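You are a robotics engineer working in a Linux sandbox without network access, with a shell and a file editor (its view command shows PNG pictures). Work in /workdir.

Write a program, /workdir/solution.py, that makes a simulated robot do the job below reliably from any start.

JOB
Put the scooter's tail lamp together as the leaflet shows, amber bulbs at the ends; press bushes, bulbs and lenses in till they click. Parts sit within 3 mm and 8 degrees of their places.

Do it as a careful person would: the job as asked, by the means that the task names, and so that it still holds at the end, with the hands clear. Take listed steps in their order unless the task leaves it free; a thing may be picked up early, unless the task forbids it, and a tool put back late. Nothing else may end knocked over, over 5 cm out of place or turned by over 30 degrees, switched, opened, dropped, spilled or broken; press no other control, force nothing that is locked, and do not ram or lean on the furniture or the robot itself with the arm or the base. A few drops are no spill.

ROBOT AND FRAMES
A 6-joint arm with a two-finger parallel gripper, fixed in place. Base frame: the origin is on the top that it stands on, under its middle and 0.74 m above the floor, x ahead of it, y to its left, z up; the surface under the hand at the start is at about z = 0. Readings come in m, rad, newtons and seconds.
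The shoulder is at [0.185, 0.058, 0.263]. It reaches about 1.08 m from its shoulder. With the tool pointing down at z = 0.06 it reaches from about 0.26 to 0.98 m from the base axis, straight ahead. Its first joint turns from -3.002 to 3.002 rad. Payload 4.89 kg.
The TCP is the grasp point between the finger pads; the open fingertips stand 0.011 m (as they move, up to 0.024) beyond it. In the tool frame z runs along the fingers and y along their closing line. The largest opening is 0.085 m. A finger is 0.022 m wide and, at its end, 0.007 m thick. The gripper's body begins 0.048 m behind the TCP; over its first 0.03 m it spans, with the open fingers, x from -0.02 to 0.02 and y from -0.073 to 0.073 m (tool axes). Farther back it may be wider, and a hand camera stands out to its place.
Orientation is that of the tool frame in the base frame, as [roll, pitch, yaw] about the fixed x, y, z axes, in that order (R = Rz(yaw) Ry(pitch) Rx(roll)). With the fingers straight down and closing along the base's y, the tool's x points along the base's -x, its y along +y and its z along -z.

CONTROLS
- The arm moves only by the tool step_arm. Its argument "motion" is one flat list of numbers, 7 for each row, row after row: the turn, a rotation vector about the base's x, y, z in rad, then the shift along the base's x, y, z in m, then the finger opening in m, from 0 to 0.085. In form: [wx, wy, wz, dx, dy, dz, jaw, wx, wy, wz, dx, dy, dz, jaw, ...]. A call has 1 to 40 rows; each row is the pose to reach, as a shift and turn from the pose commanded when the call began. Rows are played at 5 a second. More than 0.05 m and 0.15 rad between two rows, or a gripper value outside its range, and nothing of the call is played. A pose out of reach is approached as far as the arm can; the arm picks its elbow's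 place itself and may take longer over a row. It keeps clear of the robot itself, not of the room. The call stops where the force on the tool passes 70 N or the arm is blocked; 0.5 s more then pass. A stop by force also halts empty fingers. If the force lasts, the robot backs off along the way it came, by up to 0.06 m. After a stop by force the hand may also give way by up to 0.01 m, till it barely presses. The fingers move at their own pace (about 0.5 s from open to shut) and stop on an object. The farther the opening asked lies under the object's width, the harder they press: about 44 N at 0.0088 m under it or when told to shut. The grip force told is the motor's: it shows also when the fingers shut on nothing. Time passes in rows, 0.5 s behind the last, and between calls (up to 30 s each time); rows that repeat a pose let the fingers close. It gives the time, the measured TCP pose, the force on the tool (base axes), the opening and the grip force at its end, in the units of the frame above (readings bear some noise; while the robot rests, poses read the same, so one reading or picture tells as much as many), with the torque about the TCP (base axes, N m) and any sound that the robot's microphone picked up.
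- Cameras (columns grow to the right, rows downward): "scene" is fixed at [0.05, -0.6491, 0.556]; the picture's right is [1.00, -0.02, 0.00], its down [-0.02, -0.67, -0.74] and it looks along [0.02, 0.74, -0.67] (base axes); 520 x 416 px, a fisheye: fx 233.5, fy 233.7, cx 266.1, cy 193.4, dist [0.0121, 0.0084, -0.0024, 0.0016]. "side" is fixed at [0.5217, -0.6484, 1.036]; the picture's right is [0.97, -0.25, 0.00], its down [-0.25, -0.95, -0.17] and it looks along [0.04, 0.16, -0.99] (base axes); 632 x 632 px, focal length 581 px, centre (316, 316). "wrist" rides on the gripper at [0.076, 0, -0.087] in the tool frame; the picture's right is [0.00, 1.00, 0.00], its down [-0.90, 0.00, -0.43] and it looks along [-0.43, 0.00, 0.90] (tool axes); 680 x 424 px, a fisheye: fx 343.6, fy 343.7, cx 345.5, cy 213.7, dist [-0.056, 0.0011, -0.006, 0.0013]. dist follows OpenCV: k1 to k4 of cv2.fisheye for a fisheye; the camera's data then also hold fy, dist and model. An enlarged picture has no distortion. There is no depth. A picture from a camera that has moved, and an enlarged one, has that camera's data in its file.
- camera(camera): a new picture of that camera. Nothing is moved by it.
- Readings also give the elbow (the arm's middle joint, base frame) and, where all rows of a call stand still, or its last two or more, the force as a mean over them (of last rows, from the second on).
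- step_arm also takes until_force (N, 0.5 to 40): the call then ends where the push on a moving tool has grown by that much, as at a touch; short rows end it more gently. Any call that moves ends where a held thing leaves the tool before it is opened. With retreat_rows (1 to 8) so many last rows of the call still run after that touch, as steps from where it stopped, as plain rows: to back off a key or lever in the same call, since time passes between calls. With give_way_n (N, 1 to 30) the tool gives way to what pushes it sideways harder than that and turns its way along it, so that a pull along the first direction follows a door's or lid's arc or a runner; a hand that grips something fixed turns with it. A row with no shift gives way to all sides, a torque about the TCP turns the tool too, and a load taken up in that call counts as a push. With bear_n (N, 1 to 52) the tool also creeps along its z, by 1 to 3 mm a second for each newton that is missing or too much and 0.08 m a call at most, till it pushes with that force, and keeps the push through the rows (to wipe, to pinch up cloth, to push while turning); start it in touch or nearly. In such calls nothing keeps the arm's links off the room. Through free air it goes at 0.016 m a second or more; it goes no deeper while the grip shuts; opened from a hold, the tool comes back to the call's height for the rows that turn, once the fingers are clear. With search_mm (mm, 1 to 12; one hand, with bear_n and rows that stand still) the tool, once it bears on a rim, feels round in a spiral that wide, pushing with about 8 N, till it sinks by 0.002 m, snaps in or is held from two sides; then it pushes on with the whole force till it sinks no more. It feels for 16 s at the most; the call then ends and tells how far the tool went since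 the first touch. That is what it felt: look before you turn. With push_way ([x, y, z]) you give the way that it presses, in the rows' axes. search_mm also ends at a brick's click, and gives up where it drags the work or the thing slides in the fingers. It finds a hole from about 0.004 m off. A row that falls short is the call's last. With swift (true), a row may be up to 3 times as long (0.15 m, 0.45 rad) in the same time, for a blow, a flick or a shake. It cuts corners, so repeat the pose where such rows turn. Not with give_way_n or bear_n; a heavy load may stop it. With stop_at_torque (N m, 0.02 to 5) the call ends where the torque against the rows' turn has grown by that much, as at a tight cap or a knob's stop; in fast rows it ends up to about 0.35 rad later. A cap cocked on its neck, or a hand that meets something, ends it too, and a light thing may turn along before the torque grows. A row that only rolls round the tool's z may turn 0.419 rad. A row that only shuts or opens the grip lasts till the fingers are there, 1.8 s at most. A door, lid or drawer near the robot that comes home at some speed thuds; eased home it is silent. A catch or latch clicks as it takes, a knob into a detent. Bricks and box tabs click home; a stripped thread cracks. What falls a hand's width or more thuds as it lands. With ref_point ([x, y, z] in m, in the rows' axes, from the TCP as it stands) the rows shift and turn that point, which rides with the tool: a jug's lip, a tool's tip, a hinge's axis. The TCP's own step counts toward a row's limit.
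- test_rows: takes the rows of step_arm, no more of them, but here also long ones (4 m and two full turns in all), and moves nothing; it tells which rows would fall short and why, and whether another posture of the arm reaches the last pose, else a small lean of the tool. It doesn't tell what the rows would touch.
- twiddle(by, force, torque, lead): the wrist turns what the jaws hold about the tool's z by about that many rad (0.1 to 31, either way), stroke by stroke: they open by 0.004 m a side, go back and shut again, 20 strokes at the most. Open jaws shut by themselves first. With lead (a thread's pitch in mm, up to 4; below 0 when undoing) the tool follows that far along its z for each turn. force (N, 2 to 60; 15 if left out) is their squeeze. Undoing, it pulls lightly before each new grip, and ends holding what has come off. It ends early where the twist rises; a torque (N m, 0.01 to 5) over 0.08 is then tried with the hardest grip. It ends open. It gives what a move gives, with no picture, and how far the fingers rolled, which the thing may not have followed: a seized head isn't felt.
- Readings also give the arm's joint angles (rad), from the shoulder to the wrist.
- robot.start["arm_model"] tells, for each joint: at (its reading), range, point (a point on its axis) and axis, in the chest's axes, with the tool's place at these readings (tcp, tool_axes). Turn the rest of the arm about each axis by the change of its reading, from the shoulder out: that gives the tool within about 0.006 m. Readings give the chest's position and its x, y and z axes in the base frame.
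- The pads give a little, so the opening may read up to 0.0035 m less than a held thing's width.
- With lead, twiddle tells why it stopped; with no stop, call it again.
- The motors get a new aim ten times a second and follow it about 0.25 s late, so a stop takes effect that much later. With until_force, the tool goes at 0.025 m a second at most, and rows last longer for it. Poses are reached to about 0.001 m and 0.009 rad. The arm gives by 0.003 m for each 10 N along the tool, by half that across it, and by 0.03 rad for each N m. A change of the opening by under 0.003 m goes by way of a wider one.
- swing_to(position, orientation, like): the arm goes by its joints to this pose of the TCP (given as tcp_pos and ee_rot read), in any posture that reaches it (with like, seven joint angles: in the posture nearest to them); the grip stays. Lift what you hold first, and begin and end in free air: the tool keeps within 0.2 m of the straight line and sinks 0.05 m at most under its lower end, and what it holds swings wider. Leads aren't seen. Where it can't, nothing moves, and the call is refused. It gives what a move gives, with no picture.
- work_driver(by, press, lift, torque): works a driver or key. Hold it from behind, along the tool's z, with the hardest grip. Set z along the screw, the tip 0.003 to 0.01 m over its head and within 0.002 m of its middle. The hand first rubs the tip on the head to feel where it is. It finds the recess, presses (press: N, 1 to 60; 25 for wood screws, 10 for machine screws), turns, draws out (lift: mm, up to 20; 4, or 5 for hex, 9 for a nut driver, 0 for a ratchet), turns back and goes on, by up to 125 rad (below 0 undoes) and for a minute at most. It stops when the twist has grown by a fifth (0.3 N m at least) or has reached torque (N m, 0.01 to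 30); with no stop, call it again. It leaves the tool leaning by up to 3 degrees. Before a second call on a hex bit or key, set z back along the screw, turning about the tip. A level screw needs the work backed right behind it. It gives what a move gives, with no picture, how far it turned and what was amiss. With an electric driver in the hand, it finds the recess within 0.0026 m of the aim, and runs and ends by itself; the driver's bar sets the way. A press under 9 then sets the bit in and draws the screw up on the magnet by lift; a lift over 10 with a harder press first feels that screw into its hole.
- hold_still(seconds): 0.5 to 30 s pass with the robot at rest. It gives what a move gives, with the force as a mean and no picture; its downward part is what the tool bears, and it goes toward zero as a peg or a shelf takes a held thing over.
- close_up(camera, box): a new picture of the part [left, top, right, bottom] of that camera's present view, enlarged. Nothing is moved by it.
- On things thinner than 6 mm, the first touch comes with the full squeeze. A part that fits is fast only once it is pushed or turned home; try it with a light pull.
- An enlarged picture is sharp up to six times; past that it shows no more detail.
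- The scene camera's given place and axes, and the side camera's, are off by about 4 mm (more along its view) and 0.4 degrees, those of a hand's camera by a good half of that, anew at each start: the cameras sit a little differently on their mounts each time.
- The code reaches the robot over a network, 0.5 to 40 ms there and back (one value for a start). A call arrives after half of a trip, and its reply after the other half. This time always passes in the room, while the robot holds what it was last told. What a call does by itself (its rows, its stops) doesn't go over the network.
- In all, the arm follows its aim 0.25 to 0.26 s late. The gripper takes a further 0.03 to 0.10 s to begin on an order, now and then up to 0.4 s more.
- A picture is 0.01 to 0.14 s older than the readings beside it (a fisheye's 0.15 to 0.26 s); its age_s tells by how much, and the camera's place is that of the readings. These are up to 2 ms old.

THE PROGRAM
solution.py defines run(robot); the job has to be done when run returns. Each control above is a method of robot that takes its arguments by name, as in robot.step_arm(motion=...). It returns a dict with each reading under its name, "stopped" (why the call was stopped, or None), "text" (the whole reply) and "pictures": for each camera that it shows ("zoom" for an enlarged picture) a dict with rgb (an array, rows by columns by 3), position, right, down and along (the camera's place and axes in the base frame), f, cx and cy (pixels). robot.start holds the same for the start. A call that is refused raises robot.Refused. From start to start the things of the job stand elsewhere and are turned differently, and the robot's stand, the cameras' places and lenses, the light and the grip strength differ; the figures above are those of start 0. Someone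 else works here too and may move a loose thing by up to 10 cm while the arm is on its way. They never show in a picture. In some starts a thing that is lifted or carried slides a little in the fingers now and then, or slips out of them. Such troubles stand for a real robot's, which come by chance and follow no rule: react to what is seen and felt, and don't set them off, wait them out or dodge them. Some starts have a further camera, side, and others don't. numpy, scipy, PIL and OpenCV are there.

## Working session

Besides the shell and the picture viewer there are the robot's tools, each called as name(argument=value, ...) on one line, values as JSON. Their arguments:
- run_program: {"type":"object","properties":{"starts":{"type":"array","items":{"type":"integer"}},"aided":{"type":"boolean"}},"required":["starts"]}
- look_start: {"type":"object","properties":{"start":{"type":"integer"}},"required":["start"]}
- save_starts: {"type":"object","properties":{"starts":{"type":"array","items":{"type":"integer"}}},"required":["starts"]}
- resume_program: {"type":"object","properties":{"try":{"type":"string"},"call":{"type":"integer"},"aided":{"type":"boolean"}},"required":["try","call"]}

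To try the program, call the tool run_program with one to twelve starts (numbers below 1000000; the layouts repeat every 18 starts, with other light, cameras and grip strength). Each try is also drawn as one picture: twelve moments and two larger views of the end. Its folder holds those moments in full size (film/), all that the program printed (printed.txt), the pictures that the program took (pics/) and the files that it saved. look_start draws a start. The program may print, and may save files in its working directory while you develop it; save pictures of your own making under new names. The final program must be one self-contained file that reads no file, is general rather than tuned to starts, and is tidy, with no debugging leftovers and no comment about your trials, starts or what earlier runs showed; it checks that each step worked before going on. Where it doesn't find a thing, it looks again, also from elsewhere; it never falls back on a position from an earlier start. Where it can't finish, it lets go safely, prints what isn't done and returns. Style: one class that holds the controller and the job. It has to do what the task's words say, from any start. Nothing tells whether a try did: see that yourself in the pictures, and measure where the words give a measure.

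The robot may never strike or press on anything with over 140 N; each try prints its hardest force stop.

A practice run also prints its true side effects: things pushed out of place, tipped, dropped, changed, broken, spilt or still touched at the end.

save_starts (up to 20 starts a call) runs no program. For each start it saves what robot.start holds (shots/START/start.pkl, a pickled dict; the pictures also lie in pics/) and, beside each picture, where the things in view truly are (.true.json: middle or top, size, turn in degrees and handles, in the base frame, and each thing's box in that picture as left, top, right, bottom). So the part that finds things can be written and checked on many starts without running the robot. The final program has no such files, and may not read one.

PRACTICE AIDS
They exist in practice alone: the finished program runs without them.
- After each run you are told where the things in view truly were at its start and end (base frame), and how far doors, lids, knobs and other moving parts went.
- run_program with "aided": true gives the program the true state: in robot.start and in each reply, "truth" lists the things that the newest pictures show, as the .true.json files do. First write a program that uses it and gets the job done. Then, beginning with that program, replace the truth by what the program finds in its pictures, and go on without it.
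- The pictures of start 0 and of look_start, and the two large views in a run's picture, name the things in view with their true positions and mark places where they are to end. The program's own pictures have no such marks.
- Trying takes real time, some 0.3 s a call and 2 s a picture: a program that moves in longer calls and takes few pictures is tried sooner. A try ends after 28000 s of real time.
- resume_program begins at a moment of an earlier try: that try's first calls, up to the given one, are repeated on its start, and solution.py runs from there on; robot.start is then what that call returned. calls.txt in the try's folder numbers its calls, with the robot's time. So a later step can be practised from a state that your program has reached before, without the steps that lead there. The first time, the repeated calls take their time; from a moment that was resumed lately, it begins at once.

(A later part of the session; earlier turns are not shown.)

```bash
                          for spot in spots for angle in np.arange(12) * np.pi / 6]).reshape(-1, 6)
        usable = self.room(raised(poses, 0.015), self.jaw + 0.015) > 0.012
        if not usable.any():
            raise Setback("there is no free spot")
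        cost = np.linalg.norm((poses - self.pose)[:, :2], axis=1) + 0.5 * np.linalg.norm(poses[:, :2], axis=1) + 0.03 * self.wrist_turn(poses)
        goal = poses[usable][cost[usable].argmin()]
        print("  set down at", goal.round(3))  #D
        self.travel(raised(goal, 0.015))
        self.line(raised(goal, 0.003), 0.004, until_force=4)
        self.line(raised(goal, -0.003), 0.0008, until_force=2.5)
        self.mind_grip()
        print("  touched", (1e3 * (self.pose - goal)[:3]).round(1), self.reply["wrist_force"])  #D
        part = self.let_go()
        part.score = 2.0
        self.believe(part)
        self.last_seen = middle_of(part)

    # ------------------------------------------------------------ putting in

    def seat_pose(self, seat):
        """The pose that has the held part in its seat, the fingers closing where there is room for them."""
        first = np.pi / 2 if self.held.kind.family == "bush" else 0.0
        poses = np.array([pose_holding(self.held, np.array(seat), heading) for heading in (first, first + np.pi)])
        gaps = self.room(raised(poses, 0.004), self.jaw + 0.008)
        usable = (gaps > -1) & self.posture(raised(poses, 0.04)).reached
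        if not usable.any():
            raise Setback("its seat is out of reach")
        return poses[np.where(usable, 0.1 * self.wrist_turn(poses) - 300 * np.minimum(gaps, 0.002), np.inf).argmin()]

    def clicked(self):
        return self.sounds[-1:] == ["snap"]

    def put_in(self, seat):
        """Feels the held part into its seat and lets it go there."""
        kind, handling = self.held.kind, HANDLING[self.held.kind.family]
        to_rim = handling.rim - seat[2]
        hover = max(to_rim + 0.012, 0.07 - seat[2] if kind.family in ("seal", "lens") else 0.056 - seat[2] if kind.family != "bush" else 0)
        self.travel(raised(self.seat_pose(seat), hover))
        for width in (2, 4, 6):
            self.look_in_hand()
            goal = self.seat_pose(seat)
            if np.hypot(goal[4], goal[5]) > 0.25:
                raise Setback("it sits askew in the fingers")
            if abs(wrap(goal[3] - self.pose[3])) > 0.3:
                self.travel(raised(goal, hover))
            self.settle(raised(goal, hover), 0.001)
            if not self.line(raised(goal, to_rim + 0.003), 0.005, until_force=4):
                self.settle(raised(goal, to_rim + 0.003))
            self.sounds = []
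            for _ in range(3):
                before = self.pose
                self.mind_grip()
                self.send(np.zeros((8, 6)), bear_n=handling.push, search_mm=width, push_way=[0, 0, -1])
                self.mind_grip()
                left = self.pose[2] - goal[2]
                print("  search", width, "from", (1e3 * (before - goal)[:3]).round(1), "to", (1e3 * (self.pose - goal)[:3]).round(1), self.sounds, self.reply["wrist_force"], self.reply["opening"], str(self.reply["stopped"])[:30])  #D
                if self.clicked() or (not handling.clicks and left < (0.0045 if kind.family == "seal" else 0.0025)):
                    self.let_go()
                    return
                if before[2] - self.pose[2] < 0.0015:
                    break
            self.rise(goal[2] + hover - self.pose[2])
            self.mind_grip()
        raise Setback("it would not go in")

    def confirm(self, kind, seat):
        """Checks by sight that a part is in its seat."""
        ideal = Record(kind=kind, position=np.array(seat), axes=np.eye(3))
        view = self.look_at(middle_of(ideal), self.NEAR, kind.size[0] + 0.05)
        part = fit_part(ideal, [view], (0.002, 0.002, 0.002, 0.03, 0.03, 0.05), reaches=(0.002, 0.001))
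        self.debug_part("confirm", part, [view], ideal)  #D
        self.seated.append(ideal)

    def fit_one(self, kind, seat):
        """Brings one part of a kind to a seat, starting over from a new look after any setback."""
        self.last_seen = None
        for _ in range(9):
            try:
                if self.held:
                    self.set_down()
                part = self.find(kind, self.last_seen)
                grasp = self.choose_grasp(part)
                if grasp is None:
                    raise Setback("there is no way to grip it")
                print("  grasp", grasp.pose.round(3), grasp.opening, round(grasp.gap, 4))  #D
                self.pick(part, grasp)
                if np.hypot(*self.seat_pose(seat)[4:]) < 0.15:
                    self.put_in(seat)
                    self.confirm(kind, seat)
                    return
            except Setback as setback:
                print(f"{kind.name}: {setback}; trying again")
        raise Setback(f"the {kind.name} could not be put in")

    def work(self):
        self.find_lamp()
        self.search(np.zeros(3), 0.42)
        print("FOUND", [(part.kind.name, round(part.score, 2)) for part in self.loose if part.score < 0.8], len(self.loose))  #D
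        for kind in KINDS:
            for seat in kind.seats:
                print("==", kind.name, seat[0], self.reply["clock"])  #D
                self.fit_one(kind, seat)


def run(robot):
    LampAssembler(robot).work()
E
python3 - <<'E'
s=open('/workdir/src/50_bench.py').read()
a=s.index('def clearance')
s=s[:a]+'''def clearance(layers, points, level=None):
    """The gaps between points and the bench with all on it; below zero inside things."""
    cells = cells_of(points)
    z = gaps = points[..., 2]
    for level, layer in zip(LEVELS if level is None else [level], layers):
        aside = sample(layer, cells)
        gaps = np.minimum(gaps, np.where(aside > 0, np.hypot(aside, np.maximum(z - level, 0)), np.maximum(z - level, -0.02)))
    return gaps


'''
open('/workdir/src/50_bench.py','w').write(s)
s=open('/workdir/src/00_head.py').read()
s=s.replace('import itertools\n','import itertools\nimport re\n')
open('/workdir/src/00_head.py','w').write(s)
E
cat > dev/debug.py <<'E'


import pickle, time, traceback
NAMES = dict(zip(["blue mounting bush","square reflector","long reflector","amber flasher bulb","clear stop bulb","square grey seal","long grey seal","amber lens","red lens"], KINDS))
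np.set_printoptions(suppress=True, linewidth=200)
class Debugged(LampAssembler):
    log = []; count = 0
    def debug_picture(self, reply, name, view):
        view.n = len(self.log); view.truth = [dict(t, p=(np.array(t['centre']) - self.origin) @ self.frame) for t in reply.get("truth") or []]
        self.log.append(dict(tag=name, picture={k: v for k, v in reply["pictures"][name].items() if k != "rgb"}, truth=reply.get("truth"), tcp=self.reply["tcp_pos"], rot=self.reply["ee_rot"], jaw=self.reply["opening"],
                             held=self.held and (self.held.kind.name, self.held.position, self.held.axes)))
    def vs_truth(self, part, view):
        ts = [t for t in view.truth if NAMES.get(t['name']) is part.kind]
        if not ts: return ''
        t = min(ts, key=lambda t: np.linalg.norm(t['p'] - middle_of(part)))
        return 'err %s tilt %s' % (((middle_of(part) - t['p']) * 1e3).round(1), t['tilt'])
    def debug_part(self, what, part, views, before=None):
        if part is None: print('  ', what, 'NONE', [v.n for v in views]); return
        print('  ', what, [v.n for v in views], (middle_of(part) * 1e3).round(1), 'z', part.axes[:, 2].round(2), np.round(part.scores, 2),
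              'moved %s' % ((middle_of(part) - middle_of(before)) * 1e3).round(1) if before else '', self.vs_truth(part, views[-1]))
    def debug_held(self, view, expected, *fits):
        T = tool_axes(self.pose)
        print('   inhand', view.n, *['| %.2f %s %s' % (f.score, ((middle_of(f) - middle_of(expected)) @ T * 1e3).round(1), np.degrees(turn_between(expected.axes, f.axes) @ T).round(1)) for f in fits], self.vs_truth(expected, view))
    def send(self, rows, **options):
        self.count += 1
        stopped = super().send(rows, **options)
        if self.reply.get('heard') or (stopped and not options): print('     [%.0f s]' % self.reply['clock'], self.reply.get('heard', ''), (stopped or '')[:60], self.reply['opening'])
        return stopped

def run(robot):
    job = Debugged(robot)
    try:
        job.work()
    except Exception:
        traceback.print_exc(limit=-3, file=__import__('sys').stdout)
    print('CPU %.0f s, %d moves, %d pictures' % (time.process_time(), job.count, len(job.log)))
    pickle.dump(dict(log=job.log, middle=job.origin, yaw=np.arctan2(job.frame[1, 0], job.frame[0, 0]), error=job.mount_error, tint=job.tint,
                     heights=job.bench and job.bench.heights.astype(np.float16)), open('log.pkl', 'wb'))
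E
cat > dev/build.sh <<'E'
#!/bin/bash
# dev/build.sh final | debug [extra file]
cd /workdir
if [ "$1" = final ]; then cat src/*.py | grep -v '#D$' > solution.py
else
  cat src/*.py dev/debug.py $2 > tmp/full.py
  # debug output goes to a file, so that the tool's reply stays short
  sed -e 's/^import itertools$/import itertools, builtins\nTRACE = open("trace.txt", "w")\ndef print(*a, **k): builtins.print(*a, file=TRACE, flush=True)/' -e "s/file=__import__('sys').stdout/file=TRACE/" tmp/full.py > solution.py
fi
python3 -c "import ast;ast.parse(open('solution.py').read())"; wc -l solution.py
E
chmod +x dev/build.sh; dev/build.sh debug; cd tmp && python3 -c "
import sys; sys.path.insert(0,'..'); import solution, pickle
class R: pass
r=R(); r.start=pickle.load(open('../shots/0/start.pkl','rb'))
j=solution.Debugged(r); print(j.pose, j.arm, j.posture(j.pose), r.start['joint angles'])"
```

```text
1285 solution.py
[ 0.4259     -0.4737      0.287       0.00159265 -0.          0.00040735] namespace(shoulder=array([0.06  , 0.    , 0.2629]), stretch=np.float64(0.8169950660844738), offset=np.float64(0.13397611000000004), wrist=np.float64(0.10007053000000002), hand=np.float64(0.24212382)) namespace(reached=np.True_, first=np.float64(-1.138907529923897), last=np.float64(-1.140500214967127), wrist=array([ 0.26233796, -0.43899755,  0.52916085])) [-1.14, 0.281, 0.0, 1.662, 1.943, 1.571, -1.14]
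```

run_program(starts=[3,18,19], aided=true)

```text
start 3: the program ran to its end; ended at 607 s after 442 calls; force stops 0; side effects: none; picture: runs/015_start3/film.png
truly, at the start (base frame, m): square reflector middle [0.504, -0.141, 0.012], turned -148.0 degrees; square grey seal middle [0.439, -0.084, 0.011], turned -77.0 degrees; long reflector middle [0.441, -0.209, 0.012], turned 46.0 degrees; long grey seal middle [0.747, -0.229, 0.011], turned -43.0 degrees; square reflector middle [0.336, -0.212, 0.012], turned 25.0 degrees; square grey seal middle [0.621, -0.09, 0.011], turned -70.0 degrees; amber lens middle [0.727, -0.455, 0.014], turned -53.0 degrees; amber flasher bulb middle [0.499, -0.259, 0.017], turned 166.0 degrees; red lens middle [0.855, -0.485, 0.014], turned 162.0 degrees; clear stop bulb middle [0.618, -0.5, 0.017], turned -16.0 degrees; clear stop bulb middle [0.463, -0.359, 0.017], turned 38.0 degrees; amber lens middle [0.534, -0.621, 0.014], turned 154.0 degrees; amber flasher bulb middle [0.552, -0.479, 0.017], turned -92.0 degrees; blue mounting bush middle [0.579, -0.428, 0.009], turned -67.0 degrees; blue mounting bush middle [0.824, -0.389, 0.009], turned 32.0 degrees; black pickup middle [0.437, 0.055, 0.014], turned -37.0 degrees
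truly, at the end (base frame, m): square reflector middle [0.592, -0.241, 0.032], turned -45.0 degrees; square grey seal middle [0.707, -0.355, 0.035], turned -45.0 degrees; long reflector middle [0.649, -0.298, 0.032], turned 135.0 degrees; long grey seal middle [0.649, -0.298, 0.035], turned -45.0 degrees; square reflector middle [0.706, -0.355, 0.032], turned 45.0 degrees; square grey seal middle [0.592, -0.241, 0.036], turned -44.0 degrees; amber lens middle [0.592, -0.241, 0.051], turned -45.0 degrees; amber flasher bulb middle [0.592, -0.241, 0.04], turned -179.0 degrees; red lens middle [0.649, -0.298, 0.051], turned 135.0 degrees; clear stop bulb middle [0.635, -0.284, 0.04], turned -1.0 degrees; clear stop bulb middle [0.663, -0.312, 0.04], turned 53.0 degrees; amber lens middle [0.707, -0.355, 0.051], turned -135.0 degrees; amber flasher bulb middle [0.707, -0.355, 0.04], turned -78.0 degrees; blue mounting bush middle [0.639, -0.221, 0.024], turned -38.0 degrees; blue mounting bush middle [0.726, -0.309, 0.024], turned -84.0 degrees; bulb holder block middle [0.579, -0.369, 0.009], turned -45.0 degrees

start 18: the program ran to its end; ended at 565 s after 392 calls; force stops 0; side effects: none; picture: runs/015_start18/film.png
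truly, at the start (base frame, m): square reflector middle [0.46, -0.466, 0.012], turned -14.0 degrees; square grey seal middle [0.505, -0.057, 0.011], turned -14.0 degrees; long reflector middle [0.393, -0.214, 0.012], turned -109.0 degrees; long grey seal middle [0.68, -0.22, 0.011], turned -36.0 degrees; square reflector middle [0.351, -0.344, 0.012], turned 4.0 degrees; square grey seal middle [0.554, -0.139, 0.011], turned -43.0 degrees; amber lens middle [0.683, -0.668, 0.014], turned -165.0 degrees; amber flasher bulb middle [0.496, -0.203, 0.017], turned -151.0 degrees; red lens middle [0.739, -0.507, 0.014], turned -34.0 degrees; clear stop bulb middle [0.625, -0.426, 0.017], turned -146.0 degrees; clear stop bulb middle [0.443, -0.293, 0.017], turned -49.0 degrees; amber lens middle [0.562, -0.583, 0.014], turned -76.0 degrees; amber flasher bulb middle [0.542, -0.429, 0.023], turned -50.0 degrees; blue mounting bush middle [0.805, -0.318, 0.009], turned 121.0 degrees; blue mounting bush middle [0.822, -0.498, 0.009], turned -174.0 degrees; bulb holder block middle [0.526, -0.41, 0.009], turned -50.0 degrees
truly, at the end (base frame, m): square reflector middle [0.557, -0.276, 0.032], turned -135.0 degrees; square grey seal middle [0.671, -0.391, 0.036], turned -44.0 degrees; long reflector middle [0.614, -0.334, 0.032], turned -45.0 degrees; long grey seal middle [0.614, -0.333, 0.036], turned -45.0 degrees; square reflector middle [0.672, -0.391, 0.032], turned 45.0 degrees; square grey seal middle [0.557, -0.276, 0.035], turned -45.0 degrees; amber lens middle [0.671, -0.391, 0.051], turned -135.0 degrees; amber flasher bulb middle [0.671, -0.391, 0.04], turned -151.0 degrees; red lens middle [0.614, -0.334, 0.051], turned -45.0 degrees; clear stop bulb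 middle [0.6, -0.32, 0.04], turned 138.0 degrees; clear stop bulb middle [0.628, -0.348, 0.04], turned -34.0 degrees; amber lens middle [0.556, -0.276, 0.051], turned -46.0 degrees; amber flasher bulb middle [0.556, -0.276, 0.04], turned -35.0 degrees; blue mounting bush middle [0.691, -0.344, 0.024], turned -59.0 degrees; blue mounting bush middle [0.603, -0.257, 0.024], turned 156.0 degrees; bulb holder block middle [0.526, -0.41, 0.009], turned -49.0 degrees

start 19: the program ran to its end; ended at 617 s after 425 calls; force stops 0; side effects: none; picture: runs/015_start19/film.png
truly, at the start (base frame, m): square reflector middle [0.287, -0.229, 0.012], turned -104.0 degrees; square grey seal middle [0.526, -0.081, 0.011], turned -73.0 degrees; long reflector middle [0.456, -0.192, 0.012], turned 137.0 degrees; long grey seal middle [0.708, -0.246, 0.011], turned -50.0 degrees; square reflector middle [0.431, -0.273, 0.012], turned 120.0 degrees; square grey seal middle [0.608, -0.171, 0.011], turned -45.0 degrees; amber lens middle [0.635, -0.632, 0.014], turned -48.0 degrees; amber flasher bulb middle [0.537, -0.458, 0.017], turned 155.0 degrees; red lens middle [0.806, -0.517, 0.014], turned -49.0 degrees; clear stop bulb middle [0.691, -0.534, 0.017], turned 61.0 degrees; clear stop bulb middle [0.449, -0.389, 0.017], turned 162.0 degrees; amber lens middle [0.757, -0.599, 0.014], turned -16.0 degrees; amber flasher bulb middle [0.658, -0.573, 0.017], turned -76.0 degrees; blue mounting bush middle [0.864, -0.486, 0.009], turned -35.0 degrees; blue mounting bush middle [0.596, -0.526, 0.009], turned 79.0 degrees; red pole washer middle [0.32, -0.146, 0.019], turned -45.0 degrees
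truly, at the end (base frame, m): square reflector middle [0.707, -0.426, 0.032], turned -45.0 degrees; square grey seal middle [0.706, -0.426, 0.035], turned -45.0 degrees; long reflector middle [0.649, -0.369, 0.032], turned 135.0 degrees; long grey seal middle [0.649, -0.368, 0.036], turned -45.0 degrees; square reflector middle [0.592, -0.311, 0.032], turned 45.0 degrees; square grey seal middle [0.591, -0.311, 0.035], turned -45.0 degrees; amber lens middle [0.707, -0.426, 0.051], turned -135.0 degrees; amber flasher bulb middle [0.592, -0.312, 0.04], turned 155.0 degrees; red lens middle [0.649, -0.369, 0.051], turned -45.0 degrees; clear stop bulb middle [0.635, -0.355, 0.04], turned 106.0 degrees; clear stop bulb middle [0.663, -0.383, 0.04], turned 177.0 degrees; amber lens middle [0.592, -0.312, 0.051], turned 45.0 degrees; amber flasher bulb middle [0.707, -0.426, 0.04], turned -31.0 degrees; blue mounting bush middle [0.639, -0.292, 0.024], turned -17.0 degrees; blue mounting bush middle [0.726, -0.379, 0.024], turned 95.0 degrees; bulb holder block middle [0.579, -0.44, 0.009], turned -45.0 degrees
```

```bash
cd /workdir; ls; wc -l src/*.py dev/*.py; cat dev/build.sh; cat dev/debug.py
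```

```text
dev
pics
runs
shots
solution.py
src
start0
tmp
    22 src/00_head.py
    85 src/10_geometry.py
   107 src/15_kinds.py
    68 src/20_camera.py
    96 src/30_lamp.py
   222 src/40_parts.py
    82 src/50_bench.py
   563 src/60_job.py
    33 dev/base_explore.py
   141 dev/collect_run.py
    19 dev/data.py
    38 dev/debug.py
    11 dev/dist.py
    27 dev/hous0.py
    76 dev/lib.py
    54 dev/meas1.py
    12 dev/meas2.py
    18 dev/meas3.py
    83 dev/proto1.py
   106 dev/proto2.py
   112 dev/proto3.py
   100 dev/proto4.py
    10 dev/sheet.py
    21 dev/t1.py
    29 dev/t2.py
    40 dev/t3.py
    33 dev/t4.py
    25 dev/t5.py
    23 dev/t6.py
  2256 total
#!/bin/bash
# dev/build.sh final | debug [extra file]
cd /workdir
if [ "$1" = final ]; then cat src/*.py | grep -v '#D$' > solution.py
else
  cat src/*.py dev/debug.py $2 > tmp/full.py
  # debug output goes to a file, so that the tool's reply stays short
  sed -e 's/^import itertools$/import itertools, builtins\nTRACE = open("trace.txt", "w")\ndef print(*a, **k): builtins.print(*a, file=TRACE, flush=True)/' -e "s/file=__import__('sys').stdout/file=TRACE/" tmp/full.py > solution.py
fi
python3 -c "import ast;ast.parse(open('solution.py').read())"; wc -l solution.py


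import pickle, time, traceback
NAMES = dict(zip(["blue mounting bush","square reflector","long reflector","amber flasher bulb","clear stop bulb","square grey seal","long grey seal","amber lens","red lens"], KINDS))
np.set_printoptions(suppress=True, linewidth=200)
class Debugged(LampAssembler):
    log = []; count = 0
    def debug_picture(self, reply, name, view):
        view.n = len(self.log); view.truth = [dict(t, p=(np.array(t['centre']) - self.origin) @ self.frame) for t in reply.get("truth") or []]
        self.log.append(dict(tag=name, picture={k: v for k, v in reply["pictures"][name].items() if k != "rgb"}, truth=reply.get("truth"), tcp=self.reply["tcp_pos"], rot=self.reply["ee_rot"], jaw=self.reply["opening"],
                             held=self.held and (self.held.kind.name, self.held.position, self.held.axes)))
    def vs_truth(self, part, view):
        ts = [t for t in view.truth if NAMES.get(t['name']) is part.kind]
        if not ts: return ''
        t = min(ts, key=lambda t: np.linalg.norm(t['p'] - middle_of(part)))
        return 'err %s tilt %s' % (((middle_of(part) - t['p']) * 1e3).round(1), t['tilt'])
    def debug_part(self, what, part, views, before=None):
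        if part is None: print('  ', what, 'NONE', [v.n for v in views]); return
        print('  ', what, [v.n for v in views], (middle_of(part) * 1e3).round(1), 'z', part.axes[:, 2].round(2), np.round(part.scores, 2),
              'moved %s' % ((middle_of(part) - middle_of(before)) * 1e3).round(1) if before else '', self.vs_truth(part, views[-1]))
    def debug_held(self, view, expected, *fits):
        T = tool_axes(self.pose)
        print('   inhand', view.n, *['| %.2f %s %s' % (f.score, ((middle_of(f) - middle_of(expected)) @ T * 1e3).round(1), np.degrees(turn_between(expected.axes, f.axes) @ T).round(1)) for f in fits], self.vs_truth(expected, view))
    def send(self, rows, **options):
        self.count += 1
        stopped = super().send(rows, **options)
        if self.reply.get('heard') or (stopped and not options): print('     [%.0f s]' % self.reply['clock'], self.reply.get('heard', ''), (stopped or '')[:60], self.reply['opening'])
        return stopped

def run(robot):
    job = Debugged(robot)
    try:
        job.work()
    except Exception:
        traceback.print_exc(limit=-3, file=__import__('sys').stdout)
    print('CPU %.0f s, %d moves, %d pictures' % (time.process_time(), job.count, len(job.log)))
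    pickle.dump(dict(log=job.log, middle=job.origin, yaw=np.arctan2(job.frame[1, 0], job.frame[0, 0]), error=job.mount_error, tint=job.tint,
                     heights=job.bench and job.bench.heights.astype(np.float16)), open('log.pkl', 'wb'))
```

```bash
cd /workdir; cat src/00_head.py src/10_geometry.py src/15_kinds.py src/20_camera.py
```

```text
"""Puts a scooter's tail lamp together: bushes, reflectors, bulbs, seals and lenses, in the leaflet's order.

All looking is done with the wrist camera. Once the lamp is found, everything is reckoned in the lamp's
frame: the origin is on the bench under its middle, x runs along it and y points to its lugs.
Lengths are in metres, angles in radians, forces in newtons.
"""
import itertools
import re
from types import SimpleNamespace as Record

import cv2
import numpy as np
from scipy.optimize import least_squares
from scipy.spatial.transform import Rotation

# The housing, in the lamp's frame.
SOCKETS, SOCKET_TOP, SOCKET_BORE, SOCKET_WIDTH = (-0.081, -0.02, 0.02, 0.081), 0.034, 0.0092, 0.0147
LUGS, LUG_Y, LUG_TOP = (-0.062, 0.062), 0.047, 0.023
COLLAR_TOP = 0.04
WIDEST = 0.085


# ---------------------------------------------------------------- geometry

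UP = np.array([0.0, 0.0, 1.0])
DOWNWARD = np.diag([-1.0, 1.0, -1.0])


def wrap(angle, period=2 * np.pi):
    return (angle + period / 2) % period - period / 2


def unit(vector):
    return vector / (np.linalg.norm(vector, axis=-1, keepdims=True) + 1e-12)


def about_z(angle):
    c, s = np.cos(angle), np.sin(angle)
    return np.array([[c, -s, 0.0], [s, c, 0.0], [0.0, 0.0, 1.0]])


def about_y(angle):
    c, s = np.cos(angle), np.sin(angle)
    return np.array([[c, 0.0, s], [0.0, 1.0, 0.0], [-s, 0.0, c]])


def turn(rotvec):
    return Rotation.from_rotvec(rotvec).as_matrix()


def turn_between(first, second):
    return Rotation.from_matrix(second @ first.T).as_rotvec()


def tool_axes(poses):
    """A pose is x, y, z, heading, lean and roll. The camera faces the heading; a lean tips the fingers that way too."""
    matrices = Rotation.from_euler("ZYX", np.reshape(poses, (-1, 6))[:, 3:] * [1, -1, 1]).as_matrix() @ DOWNWARD
    return matrices.reshape(*np.shape(poses)[:-1], 3, 3)


def pose_of(position, axes):
    return np.r_[position, Rotation.from_matrix(axes @ DOWNWARD).as_euler("ZYX") * [1, -1, 1]]


def raised(poses, height):
    return poses + np.array([0, 0, height, 0, 0, 0])


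def steps(start, end, length, angle=0.135):
    """Poses along a straight move, the start left out."""
    way = end - start
    count = int(np.ceil(max(np.linalg.norm(way[:3]) / length, np.linalg.norm(way[3:]) / angle, 1)))
    return start + way * np.arange(1, count + 1)[:, None] / count


def ring(radius, z, count=32):
    angles = np.arange(count) * 2 * np.pi / count
    return np.stack([radius * np.cos(angles), radius * np.sin(angles), np.full(count, z)], -1)


def corners(length, width, z):
    return np.array([[x * length / 2, y * width / 2, z] for x, y in ((1, 1), (-1, 1), (-1, -1), (1, -1))])


def fingertip(opening):
    """How far the fingertips stand beyond the TCP; they swing on parallel links."""
    return np.sqrt(0.0575 ** 2 - (opening / 2 - 0.0057) ** 2) - 0.033


def finger_points(opening):
    """Points on the outside of the finger at +y, in the tool frame."""
    sections = ((0.0, 0.011, 0.0075), (0.008, 0.011, 0.0075), (0.016, 0.011, 0.009), (0.026, 0.011, 0.012),
                (0.036, 0.0135, 0.016), (0.045, 0.0195, 0.031), (0.057, 0.0195, 0.033))
    return np.array([[x * half, opening / 2 + y * thick, fingertip(opening) - back]
                     for back, half, thick in sections for x in (-1, -0.33, 0.33, 1) for y in (0, 1)])


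def hand_balls(opening):
    """The fingers and the rest of the hand as balls (x, y, z, radius) in the tool frame."""
    balls = [(x, side * y, z, 0) for x, y, z in finger_points(opening) for side in (-1, 1)]
    balls += [(0, 0, z, 0.045) for z in np.arange(-0.095, -0.2, -0.025)] + [(0, 0, -0.242, 0.066)]
    balls += [(x, y, z, 0.012) for x in (-0.008, 0.008) for y in (-0.063, 0.063) for z in (-0.055, -0.072, -0.088)]
    balls += [(-0.054, y, z, 0.008) for y in (-0.017, 0, 0.017) for z in (-0.082, -0.1, -0.12)]
    balls += [(x, y, z, 0.009) for y in (-0.011, 0.011) for x, z in ((0.075, -0.084), (0.095, -0.094), (0.086, -0.115))]
    return np.array(balls)


# ---------------------------------------------------------------- the parts
# A part is a kind with a position (the middle of its foot) and axes. A kind's pieces are convex clouds of
# points as the camera sees them; with a `line` (a half width) it shows as a bright rim instead of a patch.

def lathe(*profile):
    return np.concatenate([ring(radius, z, 24) for radius, z in profile])


def bush():
    head = lathe((0.009, 0.0086), (0.009, 0.0172), (0.0085, 0.0177))
    return Record(name="blue bush", family="bush", look="blue", size=(0.017, 0.017, 0.018), line=None,
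                  pieces=[head, lathe((0.0049, 0), (0.0049, 0.0086))], seats=[(x, LUG_Y, 0.015) for x in LUGS])


def reflector(name, length, places):
    return Record(name=name, family="reflector", look="pale", size=(length, 0.047, 0.024), line=0.0008,
                  pieces=[corners(length - 0.0013, 0.0457, 0.024)], seats=[(x, 0, 0.02) for x in places])


def bulb(name, look, radius, places):
    glass = lathe(*[(radius * np.sin(a), 0.0232 + 0.0124 * np.cos(a)) for a in np.linspace(0.2, 2.5, 9)])
    return Record(name=name, family="bulb", look=look, size=(0.017, 0.017, 0.033), line=None,
                  pieces=[glass, lathe((0.0045, 0), (0.0045, 0.012))], seats=[(x, 0, 0.0235) for x in places])


def seal(name, length, places):
    return Record(name=name, family="seal", look="pale", size=(length, 0.059, 0.003), line=0.0015,
                  pieces=[corners(length - 0.0028, 0.0562, 0.0033)], seats=[(x, 0, 0.034) for x in places])


def lens(name, look, length, places):
    sections = [corners(length - inset - a, 0.058 - inset - b, z) for a, b in ((0, 0.003), (0.003, 0))
                for inset, z in ((0.0006, 0), (0.0006, 0.0242), (0.0028, 0.027))]
    return Record(name=name, family="lens", look=look, size=(length, 0.058, 0.027), line=None,
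                  pieces=[np.concatenate(sections)], seats=[(x, 0, 0.037) for x in places])


ENDS = (SOCKETS[0], SOCKETS[-1])
KINDS = [bush(),
         reflector("square reflector", 0.047, ENDS), reflector("long reflector", 0.083, [0]),
         bulb("amber bulb", "amber", 0.0085, ENDS), bulb("clear bulb", "pale", 0.0089, SOCKETS[1:3]),
         seal("square seal", 0.059, ENDS), seal("long seal", 0.095, [0]),
         lens("amber lens", "amber", 0.058, ENDS), lens("red lens", "red", 0.094, [0])]


# For each family: the height on the part that the pads take, how far the tips reach past that, how far the fingers are
# told to close under its width, the height of its foot on first touching its seat, the push, and whether it clicks.
HANDLING = {family: Record(**dict(zip(("height", "depth", "squeeze", "rim", "push", "clicks"), values))) for family, values in {
    "bush": (0.013, 0.0033, 0.006, LUG_TOP, 10, True),
    "reflector": (0.022, 0.003, 0.005, SOCKET_TOP, 8, False),
    "bulb": (0.023, 0.005, 0.005, SOCKET_TOP, 8, True),
    "seal": (0.0015, 0.0045, 0.004, COLLAR_TOP, 6, False),
    "lens": (0.016, 0.006, 0.008, COLLAR_TOP, 12, True)}.items()}


def is_round(kind):
    return kind.family in ("bush", "bulb")


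def placed(part, points):
    return points @ part.axes.T + part.position


def middle_of(part):
    return placed(part, UP * part.kind.size[2] / 2)


def moved(part, change):
    """The part shifted by change[:3] and turned about its middle by change[3:]."""
    spin, middle = turn(change[3:]), middle_of(part)
    return Record(**{**vars(part), "position": middle + change[:3] + spin @ (part.position - middle), "axes": spin @ part.axes})


def body_of(part):
    """Points that enclose a part."""
    length, width, height = part.kind.size
    if is_round(part.kind):
        return placed(part, np.concatenate(part.kind.pieces).clip(None, height))
    return placed(part, np.concatenate([corners(length, width, 0), corners(length, width, height)]))


def seen_from(pose, part):
    """A part's place in the tool frame."""
    axes = tool_axes(pose)
    return Record(kind=part.kind, position=(part.position - pose[:3]) @ axes, axes=axes.T @ part.axes)


def carried_at(pose, held):
    """Where a part that is given in the tool frame is with the tool at a pose."""
    axes = tool_axes(pose)
    return Record(kind=held.kind, position=pose[:3] + axes @ held.position, axes=axes @ held.axes)


def squared_up(held):
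    """The same part in the tool frame, with its y along the fingers' closing line as far as its symmetry allows."""
    z = held.axes[:, 2]
    ways = [np.array([0, 1, 0]) - z[1] * z] if is_round(held.kind) else [*held.axes.T[:2], *-held.axes.T[:2]]
    y = unit(max(ways, key=lambda way: way[1]))
    return Record(kind=held.kind, position=held.position, axes=np.stack([np.cross(y, z), y, z], -1))


def pose_holding(held, position, heading, tilt=0.0):
    """The tool's pose that has a held part's foot at a position, tilted toward the heading."""
    axes = about_z(heading) @ about_y(tilt) @ held.axes.T
    return pose_of(position - axes @ held.position, axes)


# ---------------------------------------------------------------- pictures
# A view is a picture with its camera: position, axes (rows right, down, along), f and centre.

def project(view, points):
    local = (points - view.position) @ view.axes.T
    if view.dist is None:
        scale = 1 / np.maximum(local[..., 2], 1e-3)
    else:
        radius = np.hypot(local[..., 0], local[..., 1]) + 1e-12
        angle = np.arctan2(radius, local[..., 2])
        bent = np.minimum(angle, 1.3) ** 2
        scale = angle * np.polyval([*view.dist[::-1], 1.0], bent) / radius
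    return local[..., :2] * scale[..., None] * view.f + view.centre


def remounted(view, error):
    """The view with its camera shifted and turned, both along the camera's own axes."""
    return Record(**{**vars(view), "position": view.position + error[:3] @ view.axes,
                     "axes": turn(error[3:6]).T @ view.axes})


def sample(image, pixels, outside=None):
    """Bilinear values of an image at an array of pixel positions."""
    grid = (pixels - 0.5).astype(np.float32).reshape(-1, pixels.shape[-2], 2)
    border = cv2.BORDER_REPLICATE if outside is None else cv2.BORDER_CONSTANT
    values = cv2.remap(image, grid, None, cv2.INTER_LINEAR, borderMode=border, borderValue=outside or 0)
    return values.reshape(*pixels.shape[:-1], *image.shape[2:])


def plane(low, high, cell, z):
    """Middles of the cells of a level grid, as rows (y) by columns (x) by 3."""
    x, y = np.meshgrid(*(np.arange(a + cell / 2, b, cell) for a, b in zip(low, high)))
    return np.stack([x, y, np.full_like(x, z)], -1)


def blur(image, sigma):
    return cv2.GaussianBlur(image, (0, 0), sigma)


def disc(radius):
    return cv2.getStructuringElement(cv2.MORPH_ELLIPSE, (2 * int(radius) + 1,) * 2)


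def peaks(score, spacing, least):
    """Rows and columns of the local maxima above `least`, best first."""
    rows, columns = np.nonzero((score >= cv2.dilate(score, np.ones((spacing, spacing), np.uint8))) & (score > least))
    order = np.argsort(-score[rows, columns])
    return rows[order], columns[order]


def find_edges(image, pixels, normals, reach, ridge=None):
    """Near each pixel, the spot along its normal where the image falls most steeply (or, given a
    ridge's half width in pixels, where a bright line lies). Gives the spots and their contrasts."""
    flank, half = 10, round(4 * (ridge or 0))
    if ridge:
        kernel = np.r_[np.full(flank, -0.5 / flank), np.full(2 * half + 1, 1 / (2 * half + 1)), np.full(flank, -0.5 / flank)]
    else:
        kernel = np.r_[np.ones(flank), 0, -np.ones(flank)] / flank
    count = int(4 * reach) + 1 + half + flank
    offsets = np.arange(-count, count + 1) / 4
    contrast = cv2.filter2D(sample(image, pixels[:, None] + offsets[:, None] * normals[:, None]), -1, kernel[None])
    is_peak = contrast >= cv2.dilate(contrast, np.ones((1, 3), np.uint8))
    rated = np.where(is_peak & (abs(offsets) <= reach), contrast * np.exp(-0.5 * (offsets / reach) ** 2), 0)
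    best, rows = rated.argmax(1), np.arange(len(pixels))
    found = rated[rows, best] > 0
    return pixels + (offsets[best] * found)[:, None] * normals, contrast[rows, best] * found
```

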